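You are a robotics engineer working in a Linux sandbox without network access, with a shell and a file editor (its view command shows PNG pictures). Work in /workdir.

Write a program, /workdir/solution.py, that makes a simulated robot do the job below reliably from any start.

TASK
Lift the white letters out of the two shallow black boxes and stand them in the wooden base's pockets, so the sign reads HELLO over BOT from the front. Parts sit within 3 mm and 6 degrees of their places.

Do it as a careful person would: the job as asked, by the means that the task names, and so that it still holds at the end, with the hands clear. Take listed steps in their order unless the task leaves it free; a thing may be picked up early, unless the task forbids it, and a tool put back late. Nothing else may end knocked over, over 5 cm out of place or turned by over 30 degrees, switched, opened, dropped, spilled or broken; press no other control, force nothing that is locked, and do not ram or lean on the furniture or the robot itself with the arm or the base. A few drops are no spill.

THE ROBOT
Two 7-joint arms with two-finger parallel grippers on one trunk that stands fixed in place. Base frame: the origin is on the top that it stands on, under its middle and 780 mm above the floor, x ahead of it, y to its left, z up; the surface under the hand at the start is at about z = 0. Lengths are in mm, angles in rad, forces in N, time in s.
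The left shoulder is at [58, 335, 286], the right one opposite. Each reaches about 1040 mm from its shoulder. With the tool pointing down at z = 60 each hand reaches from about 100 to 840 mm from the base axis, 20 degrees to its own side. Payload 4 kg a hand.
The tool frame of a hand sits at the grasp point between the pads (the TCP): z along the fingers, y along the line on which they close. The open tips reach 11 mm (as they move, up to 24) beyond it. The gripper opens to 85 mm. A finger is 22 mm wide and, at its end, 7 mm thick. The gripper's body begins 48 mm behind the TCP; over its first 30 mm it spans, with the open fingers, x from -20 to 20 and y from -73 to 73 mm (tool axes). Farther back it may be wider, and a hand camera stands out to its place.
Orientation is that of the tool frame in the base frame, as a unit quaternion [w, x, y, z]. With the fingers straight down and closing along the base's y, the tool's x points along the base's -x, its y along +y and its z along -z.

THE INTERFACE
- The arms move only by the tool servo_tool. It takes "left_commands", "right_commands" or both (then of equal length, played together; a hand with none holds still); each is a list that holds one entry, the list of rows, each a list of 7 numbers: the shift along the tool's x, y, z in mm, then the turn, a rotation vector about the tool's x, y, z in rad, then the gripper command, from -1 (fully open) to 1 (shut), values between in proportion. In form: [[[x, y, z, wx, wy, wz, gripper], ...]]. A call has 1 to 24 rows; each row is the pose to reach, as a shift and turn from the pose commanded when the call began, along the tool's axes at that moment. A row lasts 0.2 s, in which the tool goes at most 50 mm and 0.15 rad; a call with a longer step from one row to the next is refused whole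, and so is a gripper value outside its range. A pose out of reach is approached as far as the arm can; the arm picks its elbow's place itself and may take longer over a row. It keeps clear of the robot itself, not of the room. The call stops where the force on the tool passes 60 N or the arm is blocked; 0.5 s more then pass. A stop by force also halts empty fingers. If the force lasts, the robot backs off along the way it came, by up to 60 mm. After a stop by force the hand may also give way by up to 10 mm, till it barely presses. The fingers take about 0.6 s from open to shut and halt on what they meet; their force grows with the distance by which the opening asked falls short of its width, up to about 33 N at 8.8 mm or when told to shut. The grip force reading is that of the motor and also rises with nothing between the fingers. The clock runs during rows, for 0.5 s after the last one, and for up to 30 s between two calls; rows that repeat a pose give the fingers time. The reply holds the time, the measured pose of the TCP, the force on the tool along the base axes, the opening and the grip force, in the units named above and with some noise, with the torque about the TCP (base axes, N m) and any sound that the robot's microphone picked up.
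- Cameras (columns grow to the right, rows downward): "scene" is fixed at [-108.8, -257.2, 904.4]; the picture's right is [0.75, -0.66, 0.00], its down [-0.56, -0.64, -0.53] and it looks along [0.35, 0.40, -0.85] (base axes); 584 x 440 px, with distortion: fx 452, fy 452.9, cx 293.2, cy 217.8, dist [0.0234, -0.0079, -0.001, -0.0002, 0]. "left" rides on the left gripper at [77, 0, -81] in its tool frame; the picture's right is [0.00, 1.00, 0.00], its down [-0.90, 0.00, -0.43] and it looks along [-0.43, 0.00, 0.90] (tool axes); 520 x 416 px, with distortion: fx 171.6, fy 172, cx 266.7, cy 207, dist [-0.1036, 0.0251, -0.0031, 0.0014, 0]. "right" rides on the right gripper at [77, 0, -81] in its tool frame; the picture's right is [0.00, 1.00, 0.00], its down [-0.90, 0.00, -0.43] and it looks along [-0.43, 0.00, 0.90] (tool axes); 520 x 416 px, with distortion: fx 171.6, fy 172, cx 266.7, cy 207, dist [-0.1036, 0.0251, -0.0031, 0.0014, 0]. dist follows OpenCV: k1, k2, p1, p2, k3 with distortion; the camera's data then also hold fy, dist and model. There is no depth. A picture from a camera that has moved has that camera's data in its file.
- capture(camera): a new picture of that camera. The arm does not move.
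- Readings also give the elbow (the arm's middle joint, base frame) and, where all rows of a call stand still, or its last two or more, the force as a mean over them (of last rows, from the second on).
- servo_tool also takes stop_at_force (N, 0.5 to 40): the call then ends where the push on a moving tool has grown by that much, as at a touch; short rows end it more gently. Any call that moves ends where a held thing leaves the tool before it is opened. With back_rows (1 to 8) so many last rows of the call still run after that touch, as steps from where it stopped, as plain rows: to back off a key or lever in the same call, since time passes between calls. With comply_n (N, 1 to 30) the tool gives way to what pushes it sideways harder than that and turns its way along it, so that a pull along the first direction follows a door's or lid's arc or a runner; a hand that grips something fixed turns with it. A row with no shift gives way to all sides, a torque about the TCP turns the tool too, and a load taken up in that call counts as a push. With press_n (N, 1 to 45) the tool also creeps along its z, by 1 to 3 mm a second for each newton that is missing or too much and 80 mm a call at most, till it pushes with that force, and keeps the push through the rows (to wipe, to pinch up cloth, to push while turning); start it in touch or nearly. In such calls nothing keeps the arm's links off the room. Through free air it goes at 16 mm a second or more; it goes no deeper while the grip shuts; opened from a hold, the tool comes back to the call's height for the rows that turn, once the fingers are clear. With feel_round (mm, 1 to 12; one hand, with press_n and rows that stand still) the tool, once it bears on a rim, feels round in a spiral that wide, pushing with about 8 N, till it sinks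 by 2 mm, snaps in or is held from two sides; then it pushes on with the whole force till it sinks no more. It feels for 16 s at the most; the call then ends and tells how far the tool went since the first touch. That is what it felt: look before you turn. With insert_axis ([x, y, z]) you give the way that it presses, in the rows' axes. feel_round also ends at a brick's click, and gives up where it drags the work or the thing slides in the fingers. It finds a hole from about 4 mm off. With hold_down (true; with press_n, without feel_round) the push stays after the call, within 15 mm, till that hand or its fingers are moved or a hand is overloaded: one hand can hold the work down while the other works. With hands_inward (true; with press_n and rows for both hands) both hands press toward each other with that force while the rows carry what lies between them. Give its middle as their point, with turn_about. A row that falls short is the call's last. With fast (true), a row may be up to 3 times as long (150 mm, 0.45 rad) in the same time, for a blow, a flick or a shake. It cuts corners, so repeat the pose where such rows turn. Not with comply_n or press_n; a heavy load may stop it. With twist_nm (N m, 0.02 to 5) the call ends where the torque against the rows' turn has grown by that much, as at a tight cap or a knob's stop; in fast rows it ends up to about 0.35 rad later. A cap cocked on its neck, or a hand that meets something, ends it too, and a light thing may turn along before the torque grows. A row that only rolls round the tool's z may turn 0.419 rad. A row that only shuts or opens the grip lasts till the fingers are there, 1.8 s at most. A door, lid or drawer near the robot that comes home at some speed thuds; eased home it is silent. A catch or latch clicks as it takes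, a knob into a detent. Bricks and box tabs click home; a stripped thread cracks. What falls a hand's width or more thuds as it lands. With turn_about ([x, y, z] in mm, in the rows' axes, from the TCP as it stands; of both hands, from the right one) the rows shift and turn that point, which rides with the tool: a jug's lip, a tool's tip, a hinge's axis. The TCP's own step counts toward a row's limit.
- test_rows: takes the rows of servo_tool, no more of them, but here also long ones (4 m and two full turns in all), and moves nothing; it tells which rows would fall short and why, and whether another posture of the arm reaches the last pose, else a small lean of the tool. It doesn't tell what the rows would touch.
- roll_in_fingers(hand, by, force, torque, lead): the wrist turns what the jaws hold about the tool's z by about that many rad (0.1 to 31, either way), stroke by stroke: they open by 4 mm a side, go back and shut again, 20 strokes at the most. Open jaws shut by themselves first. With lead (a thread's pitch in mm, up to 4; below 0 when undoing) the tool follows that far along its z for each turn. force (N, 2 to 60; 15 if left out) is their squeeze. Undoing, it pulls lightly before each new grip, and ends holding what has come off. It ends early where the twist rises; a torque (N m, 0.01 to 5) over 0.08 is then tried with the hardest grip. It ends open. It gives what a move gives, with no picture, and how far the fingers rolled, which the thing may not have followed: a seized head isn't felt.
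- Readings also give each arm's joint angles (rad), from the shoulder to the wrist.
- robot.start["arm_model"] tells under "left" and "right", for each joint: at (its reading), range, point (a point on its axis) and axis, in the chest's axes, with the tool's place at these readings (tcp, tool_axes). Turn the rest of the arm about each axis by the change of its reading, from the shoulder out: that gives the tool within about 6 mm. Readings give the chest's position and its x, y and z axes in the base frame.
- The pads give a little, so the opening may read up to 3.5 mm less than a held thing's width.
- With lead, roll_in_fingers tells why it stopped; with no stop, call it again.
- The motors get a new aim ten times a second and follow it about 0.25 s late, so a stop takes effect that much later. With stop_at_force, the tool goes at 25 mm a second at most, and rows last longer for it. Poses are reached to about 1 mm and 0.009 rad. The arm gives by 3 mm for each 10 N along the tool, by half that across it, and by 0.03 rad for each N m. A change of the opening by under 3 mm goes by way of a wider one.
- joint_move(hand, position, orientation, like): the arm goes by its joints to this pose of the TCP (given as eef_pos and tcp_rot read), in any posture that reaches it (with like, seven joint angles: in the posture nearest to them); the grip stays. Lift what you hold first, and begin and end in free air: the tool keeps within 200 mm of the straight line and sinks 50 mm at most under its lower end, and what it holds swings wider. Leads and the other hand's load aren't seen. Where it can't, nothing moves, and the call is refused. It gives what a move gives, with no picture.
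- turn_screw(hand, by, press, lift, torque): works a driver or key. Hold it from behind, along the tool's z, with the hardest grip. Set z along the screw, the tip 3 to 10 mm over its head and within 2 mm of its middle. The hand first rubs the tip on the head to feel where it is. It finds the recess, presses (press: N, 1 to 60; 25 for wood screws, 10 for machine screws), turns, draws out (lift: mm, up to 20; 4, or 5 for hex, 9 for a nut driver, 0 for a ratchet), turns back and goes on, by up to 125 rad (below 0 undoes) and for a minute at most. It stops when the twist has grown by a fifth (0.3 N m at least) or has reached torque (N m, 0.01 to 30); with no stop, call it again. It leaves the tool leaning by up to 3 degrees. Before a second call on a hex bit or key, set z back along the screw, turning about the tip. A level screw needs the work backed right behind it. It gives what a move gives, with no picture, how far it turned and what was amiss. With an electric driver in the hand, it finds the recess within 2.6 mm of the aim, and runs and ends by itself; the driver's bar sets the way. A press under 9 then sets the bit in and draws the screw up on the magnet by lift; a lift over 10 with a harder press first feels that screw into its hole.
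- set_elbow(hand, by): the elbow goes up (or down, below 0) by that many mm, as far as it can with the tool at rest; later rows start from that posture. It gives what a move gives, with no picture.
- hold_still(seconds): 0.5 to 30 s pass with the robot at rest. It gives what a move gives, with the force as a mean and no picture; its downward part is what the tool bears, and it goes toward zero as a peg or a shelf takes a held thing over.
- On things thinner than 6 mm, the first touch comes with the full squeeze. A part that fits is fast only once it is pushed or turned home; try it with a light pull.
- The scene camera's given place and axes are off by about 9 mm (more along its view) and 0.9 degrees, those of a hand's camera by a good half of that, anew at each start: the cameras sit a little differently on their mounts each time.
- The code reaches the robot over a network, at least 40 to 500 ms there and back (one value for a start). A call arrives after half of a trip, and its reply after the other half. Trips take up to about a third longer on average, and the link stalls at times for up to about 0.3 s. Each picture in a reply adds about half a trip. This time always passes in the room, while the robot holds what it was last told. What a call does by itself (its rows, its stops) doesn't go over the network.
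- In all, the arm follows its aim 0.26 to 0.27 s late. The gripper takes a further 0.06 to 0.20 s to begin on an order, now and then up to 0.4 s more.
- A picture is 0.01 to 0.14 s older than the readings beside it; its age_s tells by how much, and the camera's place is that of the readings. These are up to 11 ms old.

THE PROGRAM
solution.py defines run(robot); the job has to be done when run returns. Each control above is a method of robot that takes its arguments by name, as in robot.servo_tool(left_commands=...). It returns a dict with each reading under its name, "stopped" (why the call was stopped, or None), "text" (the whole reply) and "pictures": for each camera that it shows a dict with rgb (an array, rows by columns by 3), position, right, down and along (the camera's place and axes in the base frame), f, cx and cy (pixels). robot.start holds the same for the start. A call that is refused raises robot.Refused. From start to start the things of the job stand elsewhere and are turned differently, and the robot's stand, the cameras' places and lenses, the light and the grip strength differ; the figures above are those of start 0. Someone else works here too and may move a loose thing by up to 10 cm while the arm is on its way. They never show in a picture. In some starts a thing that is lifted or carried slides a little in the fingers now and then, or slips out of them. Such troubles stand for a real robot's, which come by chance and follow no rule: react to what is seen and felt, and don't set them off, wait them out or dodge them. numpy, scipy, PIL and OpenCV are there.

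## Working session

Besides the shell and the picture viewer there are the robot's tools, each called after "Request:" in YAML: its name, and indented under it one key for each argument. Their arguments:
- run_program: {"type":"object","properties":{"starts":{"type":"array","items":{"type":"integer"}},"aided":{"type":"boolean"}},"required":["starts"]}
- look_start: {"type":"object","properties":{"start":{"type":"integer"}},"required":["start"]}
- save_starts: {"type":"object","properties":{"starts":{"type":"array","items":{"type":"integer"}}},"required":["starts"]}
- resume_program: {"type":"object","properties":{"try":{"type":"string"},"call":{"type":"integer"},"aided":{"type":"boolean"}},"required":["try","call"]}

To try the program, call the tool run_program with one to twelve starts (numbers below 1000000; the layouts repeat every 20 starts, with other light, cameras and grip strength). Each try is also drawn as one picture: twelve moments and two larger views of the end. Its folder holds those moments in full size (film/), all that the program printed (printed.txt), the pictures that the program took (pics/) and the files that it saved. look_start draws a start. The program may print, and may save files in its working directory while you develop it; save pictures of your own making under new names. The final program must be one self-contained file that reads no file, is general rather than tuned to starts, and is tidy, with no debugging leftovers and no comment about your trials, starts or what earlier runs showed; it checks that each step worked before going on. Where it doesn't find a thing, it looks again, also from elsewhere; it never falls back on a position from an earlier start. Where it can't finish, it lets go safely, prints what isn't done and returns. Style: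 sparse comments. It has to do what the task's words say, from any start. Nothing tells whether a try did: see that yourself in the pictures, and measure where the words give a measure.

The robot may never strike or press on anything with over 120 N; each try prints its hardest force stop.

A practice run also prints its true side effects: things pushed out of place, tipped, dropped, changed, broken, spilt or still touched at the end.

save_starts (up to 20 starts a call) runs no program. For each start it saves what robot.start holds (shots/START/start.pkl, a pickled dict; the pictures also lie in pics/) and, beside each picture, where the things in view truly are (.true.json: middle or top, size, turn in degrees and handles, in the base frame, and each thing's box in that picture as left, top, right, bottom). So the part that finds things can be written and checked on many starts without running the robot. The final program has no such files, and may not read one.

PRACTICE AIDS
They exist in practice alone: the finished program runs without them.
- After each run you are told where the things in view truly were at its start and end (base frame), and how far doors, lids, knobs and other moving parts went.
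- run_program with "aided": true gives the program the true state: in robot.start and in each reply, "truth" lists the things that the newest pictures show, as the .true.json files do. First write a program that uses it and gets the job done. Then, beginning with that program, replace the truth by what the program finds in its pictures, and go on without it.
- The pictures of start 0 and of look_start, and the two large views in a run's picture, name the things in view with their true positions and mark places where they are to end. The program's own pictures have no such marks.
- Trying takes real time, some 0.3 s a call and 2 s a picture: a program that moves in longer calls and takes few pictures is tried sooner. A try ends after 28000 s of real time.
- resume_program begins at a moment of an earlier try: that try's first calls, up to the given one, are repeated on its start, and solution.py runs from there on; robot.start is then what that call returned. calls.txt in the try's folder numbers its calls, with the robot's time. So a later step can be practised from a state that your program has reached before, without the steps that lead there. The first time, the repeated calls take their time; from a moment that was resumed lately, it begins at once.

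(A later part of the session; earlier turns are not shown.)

```bash
cd /workdir && cat src/e_plan*
```

```text
# ---------------------------------------------------------------- planning

APPROACH_GAP, RELEASE_GAP = 11, 7

Move = collections.namedtuple("Move", "arm letter grasp width goal")
Goal = collections.namedtuple("Goal", "pose seat cost")


@functools.lru_cache(None)
def grasps_of(kind):
    """Tool poses in the letter's frame at which both pads bear on it, with their widths and costs."""
    shape, ticks = LETTERS[kind], np.arange(-32, 33)
    solid = shape.distance(np.stack(np.meshgrid(ticks, ticks, ticks, indexing="ij"), axis=-1)) <= 0
    asides, depths = np.arange(-24, 25, 2), np.arange(-42, 7, 4)
    pad_x, pad_z = np.meshgrid(np.linspace(-10, 10, 6), np.arange(-36, 21, 2))
    on_pad = [(pad_z >= -12 - slide) & (pad_z <= 20 - slide) for slide in (0, 12, 24)]
    found = []
    for axis, angle in itertools.product(range(3), range(0, 360, 5)):
        closing, forward = np.eye(3)[axis], rot(np.radians(angle) * np.eye(3)[axis])[:, axis - 1]
        sideways = np.cross(closing, forward)
        x, z = asides[:, None, None] + pad_x, depths[:, None, None, None] + pad_z
        cells = np.int32(np.round(np.delete(sideways, axis) * x[..., None] + np.delete(forward, axis) * z[..., None]))
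        cells = tuple(np.moveaxis(cells.clip(-32, 32) + 32, -1, 0))
        faces = [np.where(np.moveaxis(solid, axis, -1), side * ticks, -99).max(axis=-1)[cells] for side in (1, -1)]
        reaches = [face[..., on_pad[0]].max(axis=-1) for face in faces]
        bears = np.all([(face > -99) & (np.abs(face - reach[..., None, None]) < 1.5)
                        for face, reach in zip(faces, reaches)], axis=0)
        shares = np.array([bears[..., part].mean(axis=-1) for part in on_pad])
        middle = (bears * x)[..., on_pad[0]].mean(axis=-1) / (shares[0] + 1e-9)
        costs = (12 * (1 - shares / 0.4).clip(0).sum(axis=0) + 0.5 * np.abs(middle - shape.weight_point @ sideways)
                 + np.where(shares[0] < 0.1, np.inf, 0 if axis == 1 else 10))
        for i, row in enumerate(costs):
            for _ in range(3):
                j = row.argmin()
                if np.isfinite(row[j]):
                    centre = asides[j] * sideways + depths[i] * forward + (reaches[0] - reaches[1])[i, j] / 2 * closing
                    found += [(frame(np.c_[sideways, closing, forward] * [flip, flip, 1], centre),
                               reaches[0][i, j] + reaches[1][i, j], row[j]) for flip in (1, -1)]
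                    row[max(0, j - 3):j + 4] = np.inf
    return tuple(map(np.array, zip(*found)))


def lean_cost(degrees):
    return np.where(degrees < 62, 0.3 * degrees + (degrees / 14) ** 2, np.inf)


class Scene:
    """What is known of the things on the table, and which moves fit between them."""

    def __init__(self, base, arms):
        self.base, self.arms = base, arms
        self.boxes, self.letters = [], []
        self.into_backdrop = inverse(base.pose)

    def others(self, letter=None):
        return [self.base, *self.boxes, *(other for other in self.letters if other is not letter)]

    def seat_poses(self, seat):
        kind, place = SEATS[seat]
        return [self.base.pose @ frame(turn, place) for turn in LETTERS[kind].symmetries]

    def empty_seats(self):
        return sorted(set(range(len(SEATS))) - {letter.seat for letter in self.letters})

    def room(self, points):
        """Distance to the robot's own posts and to the zone behind the base, where the leaflet stands."""
        local = apply(self.into_backdrop, points)
        posts = [(np.zeros(2), 65)] + [(arm.shoulder, 75) for arm in self.arms]
        return np.min([np.maximum(138 + 0.36 * local[..., 2] - local[..., 1], local[..., 2] - 275)]
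                      + [span(points, spot) - radius for spot, radius in posts], axis=0)

    def clearance(self, points, without=None):
        gap = points[:, 2].min()
        for thing in self.others(without):
            near = points[np.linalg.norm(points - thing.place, axis=1) < thing.shape.radius + 15]
            gap = thing.distance(near).min(initial=gap)
        return gap

    def raised(self, tool, points, margin, within=np.inf, way=UP):
        """The tool pose, lifted till the points that it carries are above the base and the letters near it."""
        top = max([BASE_TOP] + [letter.heights().max() for letter in self.letters
                                if span(letter.place, tool[:3, 3]) < within])
        return shifted(tool, way / way[2] * max(0, top + margin - apply(tool, points)[:, 2].min()))

    def hover(self, tool, opening):
        return self.raised(tool, hand_points(opening), 16, 150, way_out(tool))

    def floors(self, place):
        """The heights of the surfaces round this place."""
        probes = np.r_[place[:2], 0] + grid(26, 13)
        tops = [np.zeros(len(probes))] + [z * (self.base.distance(probes + UP * (z - 1)) < 0) for z in (24, BASE_TOP)]
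        tops += [BOX_FLOOR * (box.distance(probes + UP * (BOX_FLOOR - 1)) < 0) for box in self.boxes]
        return np.unique(np.max(tops, axis=0))

    def strain(self, arm, tool, width, gap, letter, pose):
        """The cost of having the hand round the letter at this pose; infinite where it can't get there."""
        postures = []
        for rise in (0, 60, max(60, 215 - tool[2, 3])):
            postures.append(arm.posture(shifted(tool, UP * rise)))
            if postures[-1] is None:
                return np.inf
        hand = apply(tool, hand_points(width + gap))
        swept = np.concatenate([hand + rise * way_out(tool) for rise in (0, 8, 18, 30, 45, 65)])
        room = self.room(hand).min()
        if room < 0 or letter.shape.distance(apply(inverse(pose), swept)).min() < 2:
            return np.inf
        free = self.clearance(np.concatenate([swept, apply(tool, hand_points(width))]), letter)
        postures = np.abs(postures)
        return (np.inf if free < 1.5 else 3 * max(0, gap - 3 - free) + 0.5 * max(0, 25 - room)
                + 8 * max(0, postures[:, 6].max() - 1.7) + 30 * max(0, 0.9 - postures[:, 3].min()))

    def has_space(self, letter, pose, margin):
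        """Whether the letter can come down to this pose."""
        points = np.concatenate([apply(pose, letter.shape.points) + UP * rise for rise in (0, 25, 50)])
        return all(other.distance(points).min() > margin for other in self.letters if other is not letter)

    def admits(self, letter):
        """Whether a letter could be there without running into what is known."""
        points = apply(letter.pose, letter.shape.points)
        return self.clearance(points) > -10 and all(
            other.distance(points).min() > -5 and apart(other.pose, letter.pose)[0] > 26 for other in self.letters)

    def seat_goals(self, letter):
        """A back seat comes later than the one in front of it, which it would make hard to get at."""
        empty, goals = self.empty_seats(), []
        for seat in empty:
            x, y, _ = SEATS[seat][1]
            hampers = sum(np.interp(abs(SEATS[other][1][0] - x), (0, 70, 100), (150, 25, 0))
                          for other in empty if SEATS[other][1][1] < y)
            if SEATS[seat][0] == letter.kind:
                goals += [Goal(pose, seat, hampers + 0.06 * span(pose[:3, 3], letter.place))
                          for pose in self.seat_poses(seat) if self.has_space(letter, pose, 3)]
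        return goals

    def box_goals(self, letter, rests):
        goals = []
        for box, spot in itertools.product(self.boxes, itertools.product((-38, 0, 38), repeat=2)):
            for rest, yaw in itertools.product(rests, range(0, 360, 30)):
                pose = letter.shape.resting(rz(yaw) @ rest, apply(box.pose, (*spot, BOX_FLOOR)))
                if self.has_space(letter, pose, 12):
                    cost = 0.15 * np.linalg.norm(spot) + 0.03 * span(pose[:3, 3], letter.place)
                    goals.append(Goal(pose, None, cost))
        return goals

    def best_move(self, letter, goals, limit=np.inf):
        """The cheapest way to bring the letter to one of the goals with one grasp, and its cost."""
        grasps, widths, costs = grasps_of(letter.kind)
        costs = costs + lean_cost(slant(grasps[:, :3, 2] @ letter.pose[:3, :3].T))
        table = np.full((len(self.arms), len(goals), len(grasps)), np.inf)
        for j, goal in enumerate(goals):
            lean = slant(grasps[:, :3, 2] @ goal.pose[:3, :3].T)
            fits = goal.seat is None or (lean < 32) & (np.abs(grasps[:, 1, 1]) > 0.9)
            table[:, j] = np.where(fits, costs + goal.cost + lean_cost(lean), np.inf)
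        for part, arm in zip(table, self.arms):
            part += 12 * arm.parked + 0.08 * span(letter.place, arm.shoulder)

        @functools.lru_cache(None)
        def pick_strain(i, k):
            return self.strain(self.arms[i], letter.pose @ grasps[k], widths[k], APPROACH_GAP, letter, letter.pose)

        best, hopeful = None, np.argwhere(table < limit)
        for i, j, k in hopeful[np.argsort(table[table < limit])].tolist():
            if table[i, j, k] >= limit:
                break
            cost, pose = table[i, j, k] + pick_strain(i, k), goals[j].pose
            if cost < limit:
                cost += self.strain(self.arms[i], pose @ grasps[k], widths[k], RELEASE_GAP, letter, pose)
            if cost < limit:
                best, limit = Move(self.arms[i], letter, grasps[k], widths[k], goals[j]), cost
        return best, limit

    def first_move(self, letter, regrasps):
        """The first move of a way to a seat that sets the letter down in a box this many times."""
        if not regrasps:
            return self.best_move(letter, self.seat_goals(letter))[0]
        rests = letter.shape.rests[:1] if regrasps == 1 else letter.shape.rests[1:]
        goals, actual = self.box_goals(letter, rests), letter.pose
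        for _ in range(8):
            move = self.best_move(letter, goals)[0]
            if move is None:
                return None
            letter.pose = move.goal.pose
            onward = self.first_move(letter, regrasps - 1)
            letter.pose = actual
            if onward:
                return move
            goals = [goal for goal in goals if np.any(np.greater(apart(goal.pose, move.goal.pose), (45, 45)))]
        return None

    def next_move(self):
        loose = [letter for letter in self.letters if letter.seat is None]
        best, limit = None, np.inf
        for letter in loose:
            move, limit = self.best_move(letter, self.seat_goals(letter), limit)
            best = move or best
        for regrasps, letter in itertools.product((1, 2, 3), loose):
            best = best or self.first_move(letter, regrasps)
        return best

    def route(self, arm, start, end, points):
        """Poses from start to end that keep the wrist within reach and the hand out of the forbidden zones."""
        def detour(pose, radius, rise, upright):
            offset = pose[:3, 3] - arm.shoulder
            offset[:2] *= max(1, radius / np.linalg.norm(offset[:2]))
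            rotation = pointing_down(heading(pose[:3, 1]) + 90) if upright else pose[:3, :3]
            return frame(rotation, arm.shoulder + offset + UP * rise)

        def faults(stops):
            return sum(arm.posture(pose) is None or self.room(apply(pose, points)).min() < 0
                       for pose in arm.path(stops))

        routes = [[start, end]] + [[start, detour(start, *way), detour(end, *way), end]
                                   for way in itertools.product((270, 350, 450), (0, 90), (False, True))]
        return routes[0] if not faults(routes[0]) else min(routes, key=faults)
```

```bash
cd /workdir && cat src/f_job*
```

```text
# ---------------------------------------------------------------- the job

class Job:
    def __init__(self, robot):
        self.arms = [Arm(robot, "left"), Arm(robot, "right")]
        self.scene = None
        self.missing = [kind for kind, _ in SEATS]
        self.fallen = set()
        self.doubts = []
        self.held = self.hold = self.width = None
        self.base_nudged = False
        self.looks = self.inspections = 0

    # ------------------------------------------------ getting about

    def bulk(self, arm):
        """Points on the hand and on what it holds, in the tool's frame."""
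        hand = hand_points(arm.opening)
        return np.r_[hand, apply(self.hold, self.held.shape.corners)] if self.held else hand

    def aloft(self, arm, pose):
        return self.scene.raised(pose, self.bulk(arm), 40 if self.held else 22)

    def travel(self, arm, goal):
        step = 30 if self.held else 38
        arm.move(*self.scene.route(arm, self.aloft(arm, arm.pose), self.aloft(arm, goal), self.bulk(arm)), step=step)
        arm.straighten()
        if apart(arm.pose, goal)[0] > 5:
            arm.move(goal, step=step)

    def park(self, arm):
        if not arm.parked:
            way = arm.parking_way()
            self.travel(arm, way[0])
            arm.opening = OPEN
            arm.move(*way[1:])
            arm.parked = True

    def use(self, arm):
        for other in self.arms:
            if other is not arm:
                self.park(other)
        if arm.parked:
            arm.move(*arm.parking_way()[1::-1])
            arm.parked = False

    def nearest_arm(self, place):
        return min(self.arms, key=lambda arm: span(place, arm.shoulder) + 200 * arm.parked)

    def look(self, arm, target, side, distance, height, lean):
        """A view of the target from about this side, as a list that is empty where the arm can't get there."""
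        for turn, farther, tilt in itertools.product((0, 25, -25), (0, 40, -30), (0, 15, -15)):
            rotation = pointing_down(side + turn, lean + tilt)
            eye = np.r_[target[:2], height] + rz(side + turn) @ (distance + farther, 0, 0)
            tool = self.scene.raised(frame(rotation, eye - rotation @ CAMERA_IN_TOOL), hand_points(OPEN), 22)
            if arm.posture(tool) is not None and self.scene.room(apply(tool, hand_points(OPEN))).min() > 0:
                self.use(arm)
                arm.opening = OPEN
                self.travel(arm, tool)
                return [arm.view()]
        return []

    def look_round(self, arm, place, turn=0):
        outward = heading(place - arm.shoulder) + turn
        return [view for side in (80, 0, -80)
                for view in self.look(arm, place, outward + arm.side * side, 110, 262, -10)]

    def look_at_base(self, arm):
        return [view for side in (0, -90, -150)
                for view in self.look(arm, self.scene.base.place, arm.side * side, 50, 262, 0)]

    # ------------------------------------------------ finding things

    def overview(self):
        """Finds the base from high above, and gives the views."""
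        for arm in self.arms:
            arm.move(at_height(arm.pose, max(380, arm.pose[2, 3])))
        for x, y, z, turn in ((260, 230, 340, 0), (300, 180, 400, -35), (240, 280, 380, 35)):
            views = [arm.view() for arm in self.arms
                     if arm.swing(frame(pointing_down(arm.side * turn), (x, arm.side * y, z)))]
            base = find_base(views) if views else None
            if base and base.match > 0.2:
                self.scene = Scene(base, self.arms)
                return views
        raise Trouble("the wooden base was not found")

    def survey(self):
        high_views = self.overview()
        scene, base = self.scene, self.scene.base
        spots = [find_box(high_views, spot).place for spot in box_spots(high_views, base)]
        base_views, box_views = [], []
        for arm in self.arms[::-1]:
            box_views += [(spot, self.look_round(arm, spot)) for spot in spots if (spot - base.place)[1] * arm.side > 0]
            base_views += self.look_at_base(arm)
        if not base_views or calibrate(base, base_views).match < 0.35:
            raise Trouble("the base's pockets could not be made out")
        scene.into_backdrop = inverse(base.pose)
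        for spot, views in box_views:
            if views:
                self.note_box(views, spot)
                self.find_letters(views, spot, thorough=False)

    def note_box(self, views, spot):
        box = find_box(views, spot)
        if box.match > 0.35:
            self.scene.boxes = [other for other in self.scene.boxes if span(other.place, box.place) > 170] + [box]

    def note_base(self, arm):
        """Follows the base, and the letters seated in it, where it has been moved."""
        base, views = self.scene.base, self.look_at_base(arm)
        self.base_nudged = False
        if views:
            poses = [base.pose @ frame(rz(yaw)) for yaw in range(-44, 45, 2)]
            fit = best_fit(BASE, [base.pose] + sweep(BASE, poses, grid(110, 4), views, 3, 3), views, FIXED_HEIGHT,
                           self.scene.letters, reaches=(6, 4, 3, 2, 2))
            if fit.match > 0.3 and np.any(np.greater(apart(fit.pose, base.pose), (1.2, 0.4))):
                for letter in self.scene.letters:
                    if letter.seat is not None:
                        letter.pose = fit.pose @ inverse(base.pose) @ letter.pose
                base.pose = fit.pose

    def explain(self, fit, views, others):
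        """Takes the letter as seated, or as resting on a floor, where it is close to that."""
        scene, shape = self.scene, fit.shape
        taken = [other.seat for other in others]
        for seat, (kind, _) in enumerate(SEATS):
            for pose in scene.seat_poses(seat) if kind == fit.kind and seat not in taken else ():
                if np.all(np.less(apart(pose, fit.pose), (10, 20))):
                    near, seated = fit_at_seat(kind, pose, views, others)
                    if seated and near.match > fit.match - 0.08:
                        near.pose, near.seat = shifted(pose, (near.place - pose[:3, 3]) * [1, 1, 0]), seat
                        return near
                    return max(near, fit, key=lambda thing: thing.score)
        rest = max((rest @ turn for rest in shape.rests for turn in shape.symmetries),
                   key=lambda rotation: rotation[2] @ fit.pose[2, :3])
        level = rot(np.cross(fit.pose[:3, :3] @ rest[2], UP)) @ fit.pose[:3, :3]
        for z in scene.floors(fit.place):
            pose = shape.resting(level, np.r_[fit.place[:2], z])
            if np.all(np.less(apart(pose, fit.pose), (3.5, 4.5))):
                return refine(Thing(shape, pose, fit.kind), views, RESTING, others)
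        return fit

    def find_letters(self, views, centre, thorough):
        """Fits the missing letters to the white things round this place."""
        scene = self.scene

        def upright(kind, spot):
            return fit_resting(kind, np.eye(3), np.r_[spot[:2], BOX_FLOOR], views, scene.others())

        def resting(kind, spot):
            fits = [fit_resting(kind, rest, np.r_[spot[:2], z], views, scene.others())
                    for rest in LETTERS[kind].rests for z in scene.floors(spot)]
            bonus = 5 if kind in self.fallen else 50
            return max(fits, key=lambda fit: fit.score + bonus * (fit.pose[2, 2] > 0.99))

        def leaning(kind, spot):
            return fit_leaning(kind, spot, views, scene.others())

        for search in (resting, leaning) if thorough else (upright,):
            heights = range(15, 125, 12) if thorough else [BOX_FLOOR + HIGH - 4]
            points, white = white_spots(views, centre, 125, heights, scene.others())
            spots = peaks(points, white * (scene.room(points) > 0), 0.3, 42, min(7, len(self.missing) + 2))
            fits = [search(kind, spot) for spot in spots for kind in sorted(set(self.missing))]
            for fit in sorted(fits, key=lambda fit: -fit.score):
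                if thorough and fit.kind in self.missing:
                    fit = self.explain(refine(fit, views, FREE, scene.others()), views, scene.others())
                if fit.kind in self.missing and fit.match > 0.5 and fit.seen > 150 and scene.admits(fit):
                    self.missing.remove(fit.kind)
                    scene.letters.append(fit)

    def recheck(self, letter, views):
        """Brings a known letter up to date, or notes it as missing."""
        others = self.scene.others(letter)
        fit = self.explain(refine(letter, views, FREE if len(views) > 1 else NEARBY, others), views, others)
        if fit.seen < 100:
            return
        if fit.match > 0.45:
            letter.pose, letter.seat = fit.pose, fit.seat
        else:
            self.scene.letters.remove(letter)
            self.missing.append(letter.kind)

    def review(self, place):
        """Looks round a place, each time from other sides, and brings what is known of it up to date."""
        scene = self.scene
        arm, at_base = self.nearest_arm(place), scene.base.distance(place * [1, 1, 0]) < 40
        if at_base:
            self.note_base(arm)
        views = self.look_round(arm, place, (0, 30, -30)[self.looks % 3])
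        self.looks += 1
        if not views:
            return
        if not at_base and all(span(box.place, place) > 200 or rate(box, views, scene.letters).match < 0.3
                               for box in scene.boxes):
            self.note_box(views, place)
        for letter in [letter for letter in scene.letters if span(letter.place, place) < 150]:
            self.recheck(letter, views)
        self.find_letters(views, place, thorough=True)

    def hiding_places(self):
        places = [apply(self.scene.base.pose, (x, y, 0)) for y in (0, -150) for x in (-100, 100, -280, 280, -440, 440)]
        return [box.place for box in self.scene.boxes] + places

    # ------------------------------------------------ handling letters

    def confirm(self, letter, view):
        starts = [letter.pose] + sweep(letter.shape, [letter.pose], grid(30, 2), [view], 1.5, 1)
        fit = best_fit(letter.shape, starts, [view], RESTING, self.scene.others(letter), letter.kind)
        if fit.match < 0.45 or np.any(np.greater(apart(fit.pose, letter.pose), (7, 10))):
            raise Trouble(f"the {letter.kind} is not where it was seen")
        letter.pose = fit.pose

    def confirm_neighbours(self, letter, view):
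        for other in self.scene.letters:
            if other is not letter and span(other.place, letter.place) < 150:
                fit = refine(other, [view], RESTING, self.scene.others(other))
                if fit.seen > 120 and fit.match < 0.3:
                    raise Trouble(f"the {other.kind} beside the {letter.kind} is not where it was seen")

    def pick(self, move):
        arm, letter, scene = move.arm, move.letter, self.scene
        self.use(arm)
        arm.opening = move.width + APPROACH_GAP
        self.travel(arm, scene.hover(letter.pose @ move.grasp, arm.opening))
        view = arm.view()
        self.confirm(letter, view)
        self.confirm_neighbours(letter, view)
        tool = letter.pose @ move.grasp
        arm.creep(scene.hover(tool, arm.opening), tool)
        if apart(arm.pose, tool)[0] > 5:
            raise Trouble(f"the fingers met something on the way to the {letter.kind}")
        self.confirm(letter, arm.view())
        arm.grip(SHUT)
        if abs(arm.width - move.width) > 5:
            raise Trouble(f"the fingers did not close on the {letter.kind}")

        # The pads centre and square the letter; only what lies in their plane remains of the error.
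        error = inverse(arm.pose) @ letter.pose @ move.grasp
        self.hold = frame(rot(turn_of(error[:3, :3]) * [0, 1, 0]), error[:3, 3] * [1, 0, 1]) @ inverse(move.grasp)
        self.held, self.width = letter, move.width
        scene.letters.remove(letter)

    def track(self, arm, tolerance=2.5):
        """Checks that the letter is still held, and follows it where it has slid."""
        letter = self.held
        if abs(arm.width - self.width) > 6:
            raise Trouble(f"the {letter.kind} slipped out")
        view = arm.view()
        letter.pose = arm.pose @ self.hold
        fit = fit_in_hand(letter, view, self.scene.others())
        if fit.match > 0.4 and max(apart(fit.pose, letter.pose)) > tolerance:
            letter.pose, self.hold = fit.pose, inverse(arm.pose) @ fit.pose
        return view

    def holding_at(self, pose, rise):
        return shifted(pose, UP * rise) @ inverse(self.hold)

    def height_over(self, arm, pose):
        return (arm.pose @ self.hold)[2, 3] - pose[2, 3]

    def insert(self, arm, pose):
        for attempt in range(4):
            arm.creep(self.holding_at(pose, self.height_over(arm, pose)), self.holding_at(pose, POCKET_DEPTH + 5))
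            if not arm.stopped:
                arm.creep(self.holding_at(pose, POCKET_DEPTH + 3), self.holding_at(pose, -6))
            if 3 < self.height_over(arm, pose) < POCKET_DEPTH + 4:
                arm.press_down()
            if attempt and 5 < self.height_over(arm, pose) < POCKET_DEPTH + 4:
                arm.press_down(feel_round=4)
                self.base_nudged = True
            self.track(arm, 1 if attempt or self.height_over(arm, pose) > 3 else 2.5)
            distance, angle = apart(self.held.pose, pose)
            if self.height_over(arm, pose) < 3.5 and distance < 8 and angle < 7:
                return
            arm.move(shifted(arm.pose, UP * 22), step=10)
            self.track(arm, 1)
        raise Trouble(f"the {self.held.kind} did not go into its pocket")

    def let_go(self, arm):
        letter = self.held
        letter.pose = arm.pose @ self.hold
        arm.grip(self.width + RELEASE_GAP)
        self.held = None
        self.scene.letters.append(letter)
        arm.move(self.scene.hover(arm.pose, arm.opening), step=15)
        return letter

    def put(self, arm, goal):
        scene = self.scene
        self.travel(arm, self.holding_at(goal.pose, 38 if goal.seat is not None else 70))
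        view = self.track(arm)
        if goal.seat is None:
            arm.creep(self.holding_at(goal.pose, 60), self.holding_at(goal.pose, -6))
        else:
            if refine(scene.base, [view], NEARBY, scene.letters + [self.held], (3, 2)).match < 0.25:
                raise Trouble("the base is not where it was seen")
            self.insert(arm, goal.pose)
        letter = self.let_go(arm)
        letter.pose, letter.seat = goal.pose, goal.seat
        self.recheck(letter, [arm.view()])
        if letter not in scene.letters or letter.seat != goal.seat:
            raise Trouble(f"the {letter.kind} does not stand as it should")

    def carry_out(self, move):
        arm, places = move.arm, [move.letter.place]
        try:
            self.pick(move)
            arm.move(self.aloft(arm, arm.pose), step=25)
            self.track(arm)
            places = []
            self.put(arm, move.goal)
            if self.base_nudged:
                self.note_base(arm)
        except Trouble as trouble:
            print("Retrying:", trouble)
            self.doubts = (places or [arm.pose[:3, 3]]) + self.doubts
            self.free_hand(arm)

    def set_aside(self, arm):
        """Stands the held letter in a box, or where there is no way there, on what is below it."""
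        letter, scene = self.held, self.scene
        rests = [rest @ turn for rest in letter.shape.rests for turn in letter.shape.symmetries]
        goals = scene.box_goals(letter, [max(rests, key=lambda rest: rest[2] @ (arm.pose @ self.hold)[2, :3])])
        costs = [goal.cost + scene.strain(arm, self.holding_at(goal.pose, 0), self.width, RELEASE_GAP, letter, goal.pose)
                 for goal in goals]
        if min(costs, default=np.inf) < np.inf:
            self.travel(arm, self.holding_at(goals[np.argmin(costs)].pose, 70))
        arm.creep(shifted(arm.pose, -UP * (apply(arm.pose @ self.hold, letter.shape.corners)[:, 2].min() + 5)))
        self.doubts.append(self.let_go(arm).place)

    def free_hand(self, arm):
        """Leaves the hand empty and above everything."""
        for _ in range(2):
            if self.held:
                arm.grip(SHUT)
                if arm.width < self.width - 8 and arm.width < 10:
                    self.missing.append(self.held.kind)
                    self.fallen.add(self.held.kind)
                    self.held = None
                    self.doubts.insert(0, arm.pose[:3, 3])
                else:
                    with contextlib.suppress(Trouble):
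                        self.set_aside(arm)
        if self.held:
            self.let_go(arm)
        if arm.opening == SHUT and arm.width > 10:
            arm.grip(min(OPEN, arm.width + APPROACH_GAP))
        if not arm.parked:
            arm.move(self.scene.hover(arm.pose, arm.opening), step=15)

    # ------------------------------------------------ the whole

    def inspect(self):
        """Looks at the sign from the front and from behind. True where every letter is seated."""
        scene = self.scene
        arm, front = self.nearest_arm(scene.base.place), heading(-scene.base.pose[:3, 1])
        spots = [apply(scene.base.pose, (x, 0, 0)) for x in (-110, 0, 110)]
        views = [view for spot in spots for view in self.look(arm, spot, front, 120, 235, -15)]
        views += [view for spot in spots[::-1] for view in self.look(arm, spot, front + 180, 118, 245, 0)]
        for letter in list(scene.letters) if views else ():
            self.recheck(letter, views)
            if letter not in scene.letters:
                self.doubts.append(letter.place)
        seated = [letter for letter in scene.letters if letter.seat is not None]
        offsets = [letter.place - scene.seat_poses(letter.seat)[0][:3, 3] for letter in seated]
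        for letter, offset in zip(seated, offsets):
            if span(offset, np.median(offsets, axis=0)) > 2:
                letter.seat = None
        self.inspections += 1
        return not scene.empty_seats()

    def work(self):
        self.survey()
        unsearched = self.hiding_places() * 2
        for _ in range(70):
            if self.doubts:
                place = self.doubts[0]
                self.doubts = [other for other in self.doubts if span(other, place) > 50]
                self.review(place)
            elif self.missing and unsearched:
                self.review(unsearched.pop(0))
            elif move := self.scene.next_move():
                unsearched = unsearched if self.missing else self.hiding_places() * 2
                self.carry_out(move)
            elif self.scene.empty_seats() or self.inspections == 3 or self.inspect():
                return

    def withdraw(self):
        for arm in self.arms if self.scene else ():
            with contextlib.suppress(Trouble):
                if not arm.parked:
                    self.free_hand(arm)
                    self.park(arm)


def run(robot):
    job = Job(robot)
    try:
        job.work()
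    except Trouble as trouble:
        print("Stopped:", trouble)
    job.withdraw()
    empty = job.scene.empty_seats() if job.scene else range(len(SEATS))
    if empty:
        print("Not done:", ", ".join(f"the {SEATS[seat][0]} of {'HELLO' if seat < 5 else 'BOT'}" for seat in empty))
    else:
        print("The sign reads HELLO over BOT.")
```

```bash
cd /workdir && cat src/d_arm.py src/c_search.py
```

```text
# ---------------------------------------------------------------- arms

OPEN, SHUT = 85.0, 0.0
TOOL_DOWN = np.diag([-1.0, 1.0, -1.0])


def pointing_down(camera_side, lean=0.0):
    """Tool rotation with its camera toward the given heading; a lean above 0 raises the camera."""
    return rz(camera_side + 180) @ TOOL_DOWN @ ry(lean)


def way_out(tool):
    """The steepest direction along the pads."""
    return unit(UP - tool[2, 1] * tool[:3, 1])


@functools.lru_cache(None)
def hand_points(opening):
    """Points on the fingers, gripper, camera and wrist, in the tool's frame."""
    half = opening / 2
    tip = np.sqrt(57.15 ** 2 - (half - 4.9) ** 2) - 32
    finger = np.array([(20, 0, -48), (19, 13, -48), (11, half + 6, tip - 44), (11, half, tip - 37), (11, half, tip),
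                       (11, half + 7.5, tip), (11, half + 8, tip - 18), (13, half + 14, tip - 30),
                       (14, half + 31, tip - 50), (20, 72, -76), (30, 45, -100)])
    outline = np.concatenate([np.linspace(a, b, int(np.linalg.norm(b - a) / 7) + 1, endpoint=False)
                              for a, b in zip(finger, finger[1:])])
    fingers = [outline * [across, side, 1] for across in (-1, -0.33, 0.33, 1) for side in (-1, 1)]
    wrist = [rz(angle) @ (radius, 0, z) for angle in range(0, 360, 30)
             for radius, z in ((40, -78), (42, -110), (50, -145), (50, -200), (60, -270), (60, -350))]
    camera = CAMERA_IN_TOOL + 22 * np.array(list(itertools.product((-1, 0, 1), repeat=3)))
    return np.concatenate([*fingers, wrist, camera])


class Arm:
    def __init__(self, robot, name):
        self.robot, self.name = robot, name
        self.side = 1 if name == "left" else -1
        self.mount = np.zeros(6)
        self.opening = OPEN
        self.parked = False
        self._read_model(robot.start)
        self._note(robot.start)

    def _read_model(self, start):
        model = start["arm_model"][self.name]
        chest = frame(np.array(start["chest axes"]).T, start["chest position"])
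        pose, points, axes = chest, [], []
        for point, axis, at in zip(np.array(model["point"]), unit(np.array(model["axis"])), model["at"]):
            points.append(apply(pose, point))
            axes.append(pose[:3, :3] @ axis)
            back = rot(-at * axis)
            pose = pose @ frame(back, point - back @ point)
        upright = pose @ frame(np.array(model["tool_axes"]).T, model["tcp"])
        self.shoulder = np.array([*points[0][:2], points[1][2]])
        self.lengths = np.diff([points[1][2], points[3][2], points[5][2], upright[2, 3]])
        self.signs = np.sign(np.array(axes)[:, 1] + np.array(axes)[:, 2])
        self.upright = upright[:3, :3]
        self.limits = np.array(model["range"])

    def _note(self, reply, asked=None):
        w, x, y, z = reply[self.name + "_tcp_rot"]
        self.pose = frame(Rotation.from_quat([x, y, z, w]).as_matrix(), reply[self.name + "_eef_pos"])
        self.joints = np.array(reply[self.name + "_joint angles"])
        self.width = reply[self.name + "_gripper_width"]
        self.stopped = reply["stopped"]

        # Rows count from the commanded pose, round which the measured one scatters.
        self.commanded = self.pose
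        if asked is not None and not self.stopped and apart(asked, self.pose)[0] < 3:
            error = np.r_[self.pose[:3, 3] - asked[:3, 3], turn_of(self.pose[:3, :3] @ asked[:3, :3].T)]
            self.commanded = nudged(asked, 0.25 * error)

    def posture(self, pose):
        """Joint angles with the elbow up, or None where the pose is not well within reach."""
        upper, fore, hand = self.lengths
        wrist = pose[:3, 3] - hand * pose[:3, 2] - self.shoulder
        cosine = (wrist @ wrist - upper ** 2 - fore ** 2) / (2 * upper * fore)
        if not np.cos(self.limits[3, 1] - 0.045) < cosine < np.cos(0.4):
            return None
        elbow = np.arccos(cosine)
        swing = np.arctan2(wrist[1], wrist[0])
        lift = np.arctan2(np.hypot(*wrist[:2]), wrist[2]) - np.arctan2(fore * np.sin(elbow), upper + fore * cosine)
        m = (rot(UP * swing) @ rot([0, lift + elbow, 0])).T @ pose[:3, :3] @ self.upright.T
        joints = self.signs * [swing, lift, 0, elbow, np.arctan2(m[1, 2], m[0, 2]),
                               np.arccos(np.clip(m[2, 2], -1, 1)), np.arctan2(m[2, 1], -m[2, 0])]
        free = np.all(np.abs(joints[[0, 1, 4, 5, 6]]) < self.limits[[0, 1, 4, 5, 6], 1] - 0.12)
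        return joints if free and joints[5] > 0.25 and abs(joints[4]) < 1.5 else None

    def _unwound_yaw(self, pose):
        joints = self.joints if pose is self.pose else self.posture(pose)
        if joints is None:
            near = heading(pose[:3, 3] - self.shoulder) - 90
        else:
            joints = joints * self.signs
            near = np.degrees(joints[0] + joints[2] + joints[4] * np.cos(joints[1] + joints[3]) - joints[6]) - 90
        return near + (heading(pose[:3, 1]) - near + 180) % 360 - 180

    def _line(self, start, goal, step):
        """Poses along a straight line; the tool turns the way that keeps the last joint within its range."""
        yaws = [self._unwound_yaw(pose) for pose in (start, goal)]
        leans = [rz(-yaw) @ pose[:3, :3] for yaw, pose in zip(yaws, (start, goal))]
        lean = turn_of(leans[0].T @ leans[1])
        shift = goal[:3, 3] - start[:3, 3]
        turn = np.radians(abs(yaws[1] - yaws[0])) + np.linalg.norm(lean)
        count = max(1, int(np.ceil(1.25 * max(np.linalg.norm(shift) / step, turn / 0.135))))
        speed = np.minimum(1, np.minimum(np.arange(count) + 0.5, np.arange(count)[::-1] + 0.5) / (0.18 * count))
        return [frame(rz(yaws[0] + t * (yaws[1] - yaws[0])) @ leans[0] @ rot(t * lean), start[:3, 3] + t * shift)
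                for t in np.cumsum(speed) / speed.sum()]

    def path(self, goals, step=38.0):
        return [pose for start, goal in zip([self.pose, *goals], goals) for pose in self._line(start, goal, step)]

    def _send(self, poses, **options):
        grip = float(np.clip(1 - 2 * self.opening / OPEN, -1, 1))
        steps = [inverse(self.commanded) @ pose for pose in poses]
        rows = [[*map(float, step[:3, 3]), *map(float, turn_of(step[:3, :3])), grip] for step in steps]
        try:
            reply = self.robot.servo_tool(**{self.name + "_commands": [rows]}, **options)
        except self.robot.Refused as refusal:
            raise Trouble(f"the {self.name} arm refused a move: {refusal}") from None
        self._note(reply, None if "press_n" in options else poses[-1])

    def _follow(self, goals, step, **options):
        """Runs along straight lines through the goals. False where it was stopped or fell short."""
        poses = self.path(goals, step)
        while poses:
            part, poses = poses[:22], poses[22:]
            self._send(part + part[-1:], **options)
            distance, angle = apart(self.pose, part[-1])
            if self.stopped or distance > 9 or angle > 3:
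                return False
            poses = poses and self._line(self.pose, poses[0], step) + poses[1:]
        return True

    def move(self, *goals, step=38.0):
        if not self._follow(goals, step):
            raise Trouble(f"the {self.name} arm did not arrive ({self.stopped or 'out of reach'})")

    def creep(self, *goals):
        """Moves gently, and halts at the first touch."""
        self._follow(goals, 5.0, stop_at_force=6)

    def press_down(self, **options):
        self._send([self.commanded] * 5, press_n=10, insert_axis=(-self.pose[2, :3]).tolist(), **options)

    def grip(self, opening):
        self.opening = opening
        self._send([self.commanded] * 3)

    def swing(self, goal):
        """Goes to the pose by the joints, into the posture with the elbow up."""
        like = self.posture(goal)
        if like is None:
            return False
        x, y, z, w = Rotation.from_matrix(goal[:3, :3]).as_quat().tolist()
        try:
            self._note(self.robot.joint_move(hand=self.name, position=goal[:3, 3].tolist(), orientation=[w, x, y, z],
                                             like=like.tolist()), goal)
        except self.robot.Refused:
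            return False
        return not self.stopped and apart(self.pose, goal)[0] < 9

    def straighten(self):
        """Brings the elbow back up, after rising by as much as the tool dips on the way."""
        like = self.posture(self.pose)
        change = 0 if like is None else np.abs(like - self.joints).max()
        raised = shifted(self.pose, UP * min(55, 20 * change ** 2))
        if change > 0.8:
            self.move(raised)
        if change > 0.5:
            self.swing(raised)

    def view(self):
        return View(self, self.robot.capture(camera=self.name)["pictures"][self.name])

    def parking_way(self):
        """Poses that lead round the outside of the shoulder, clear of the work."""
        return [at_height(frame(pointing_down(self.side * camera), self.shoulder + rz(self.side * swing) @ [r, 0, 0]), z)
                for swing, r, z, camera in ((0, 200, 320, 0), (55, 180, 340, 10), (100, 200, 340, 100))]


# ---------------------------------------------------------------- finding things

def from_above(views, shade, centre, radius, z, step):
    """Level grid points round the centre, and their shade in each view (nan where it doesn't show them)."""
    across = np.arange(-radius, radius + 1, step)
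    points = np.dstack([*np.meshgrid(centre[0] + across, centre[1] + across), np.full((len(across),) * 2, z)])
    return points, np.array([np.where(view.shows(points), sample(np.float32(shade(view)), view.project(points)), np.nan)
                             for view in views])


def peaks(points, values, least, gap, count):
    points, values, found = points.reshape(-1, 3), values.ravel().copy(), []
    while len(found) < count and values.max() > least:
        found.append(points[values.argmax()])
        values[np.linalg.norm(points - found[-1], axis=1) < gap] = -np.inf
    return found


def best_fit(shape, starts, views, spread, others=(), kind=None, reaches=(4, 3, 2, 2)):
    return max((refine(Thing(shape, pose, kind), views, spread, others, reaches) for pose in starts),
               key=lambda thing: thing.score)


def find_base(views):
    points, shades = from_above(views, lambda view: view.wood > 0.28 * view.grey + 15, (350, 0), 450, 50, 5)
    share = cv2.blur(np.nan_to_num(shades).max(axis=0), (61, 25)[::-1])
    fits = []
    for spot in peaks(points, share, 0.2, 120, 3):
        poses = [frame(rz(yaw), (*spot[:2], 0)) for yaw in range(0, 360, 3)]
        starts = sweep(BASE, poses, grid(70, 5), views, 5, 4)
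        fits.append(best_fit(BASE, starts, views, FIXED_HEIGHT, reaches=(12, 9, 6, 4, 3)))
    return max(fits, key=lambda thing: thing.match, default=None)


def box_spots(views, base):
    """The middles of the two black patches with white in them that lie nearest the base's ends."""
    black = from_above(views, lambda view: view.grey < 0.6 * np.median(view.grey[:260]), base.place, 560, 60, 5)[1]
    points, white = from_above(views, lambda view: view.white > 0.7, base.place, 560, 60, 5)
    black, white = (cv2.blur(np.nan_to_num(shades).transpose(1, 2, 0), (33, 33)) for shades in (black, white))
    share = (black + np.minimum(white, 0.35) - 3 * np.maximum(0.06 - white, 0)).reshape(*points.shape[:2], -1)
    near = (np.linalg.norm(points[..., :2] - base.place[:2], axis=2) < 450) & (base.distance(points) > 70)
    return peaks(points, share.max(axis=2) * near, 0.45, 260, 2)


def find_box(views, spot):
    for radius in (80, 24):
        poses = [frame(rz(yaw), (*spot[:2], 0)) for yaw in range(0, 180, 3)]
        starts = sweep(BOX, poses, grid(radius, 4), views, 3, 5)
        box = best_fit(BOX, starts + [pose @ frame(rz(90)) for pose in starts], views, FIXED_HEIGHT,
                       reaches=(6, 4, 3, 2))
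        spot = box.place
    return box


def white_spots(views, centre, radius, heights, known):
    """Points in free space round the centre, and how white they look in the views that no known letter blocks."""
    masked = {view: np.float32(view.white.clip(0, 0.8) / 0.8) for view in views}
    for view, letter in itertools.product(views, [thing for thing in known if thing.kind]):
        corners = apply(letter.pose, 1.05 * letter.shape.corners)
        if view.shows(corners).any():
            cv2.fillConvexPoly(masked[view], cv2.convexHull(np.int32(view.project(corners).clip(-999, 1999))), np.nan)
    points, values = [], []
    for z in heights:
        level, shades = from_above(views, masked.get, centre, radius, z, 3)
        white = np.nan_to_num(shades, nan=1).min(axis=0) * (np.isfinite(shades).sum(axis=0) >= min(2, len(views)))
        for thing in known:
            white[thing.distance(level) < 3] = 0
        points.append(level)
        values.append(cv2.blur(white, (5, 5)) * (span(level, centre) < radius))
    return np.array(points), np.array(values)


def fit_resting(kind, rest, spot, views, others):
    shape = LETTERS[kind]
    poses = [shape.resting(rz(yaw) @ rest, spot) for yaw in range(0, 360, 6)]
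    return best_fit(shape, sweep(shape, poses, grid(33, 3), views, 2, 4), views, RESTING, others, kind)


def fit_leaning(kind, spot, views, others):
    shape = LETTERS[kind]
    leans = shape.distinct([rx(a) @ ry(b) for a in sorted(range(-84, 85, 12), key=abs) for b in range(0, 360, 3)], 13)
    poses = [frame(rz(yaw) @ lean, spot) for lean in leans for yaw in range(0, 360, 12)]
    starts = sweep(shape, poses, grid(24, 4, 20), views, 3, 30)
    return best_fit(shape, starts, views, FREE, others, kind, (6, 5, 4, 3, 2, 2))


def fit_at_seat(kind, seat_pose, views, others):
    """Fits a letter that is in its pocket or caught on the pocket's rim, and tells whether it is in."""
    axes = seat_pose[:3, :3]
    caught = ([frame(ry(angle), (angle / 2, 0, 3)) for angle in (-8, 8)]
              + [frame(rx(angle), (0, -angle / 2.5, 3)) for angle in (-12, 12)])
    fits = [refine(Thing(LETTERS[kind], seat_pose @ start, kind), views, NEARBY, others, axes=axes)
            for start in [np.eye(4), *caught]]
    fit = max(fits, key=lambda thing: thing.score + 12 * (thing is fits[0]))
    error = inverse(seat_pose) @ fit.pose
    level = slant(-error[:3, 2]) < (7.5 if kind == "O" else 4.5)
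    return fit, level and fit.match > 0.45 and np.hypot(*error[:2, 3]) < 5 and abs(error[2, 3]) < 2.6


def fit_in_hand(letter, view, others):
    """Fits a held letter, which may have slid down or turned between the pads."""
    axes = view.tool[:3, :3]
    round_rim = letter.kind == "O" and abs(letter.pose[:3, 1] @ axes[:, 1]) > 0.9
    spread = IN_FINGERS[:4] + (0.5 if round_rim else 8, 1.0)
    down = -axes[2] * [1, 0, 1]
    shifts = np.array([down * sink + np.cross(down, [0, aside, 0]) for sink in np.arange(-3, 40, 1.5)
                       for aside in np.arange(-12, 13, 1.5)]) @ axes.T
    poses = [nudged(letter.pose, np.radians([0, 0, 0, 0, pitch, 0]), axes)
             for pitch in ([0] if round_rim else range(-24, 25, 2))]
    starts = [letter.pose] + [shifted(letter.pose, -UP * sink) for sink in range(4, 30, 4)]
    starts += sweep(letter.shape, poses, shifts, [view], 1.5, 8, differ=(3, 4))

    def merit(fit):
        moved = fit.place - letter.place
        return (fit.score / 500 - 0.004 * (np.linalg.norm(moved[:2]) + apart(fit.pose, letter.pose)[1])
                - 0.001 * abs(moved[2]) - 0.01 * max(moved[2] - 2, 0))

    return max((refine(Thing(letter.shape, pose, letter.kind), [view], spread, others, (3, 2, 2), axes)
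                for pose in starts), key=merit)
```

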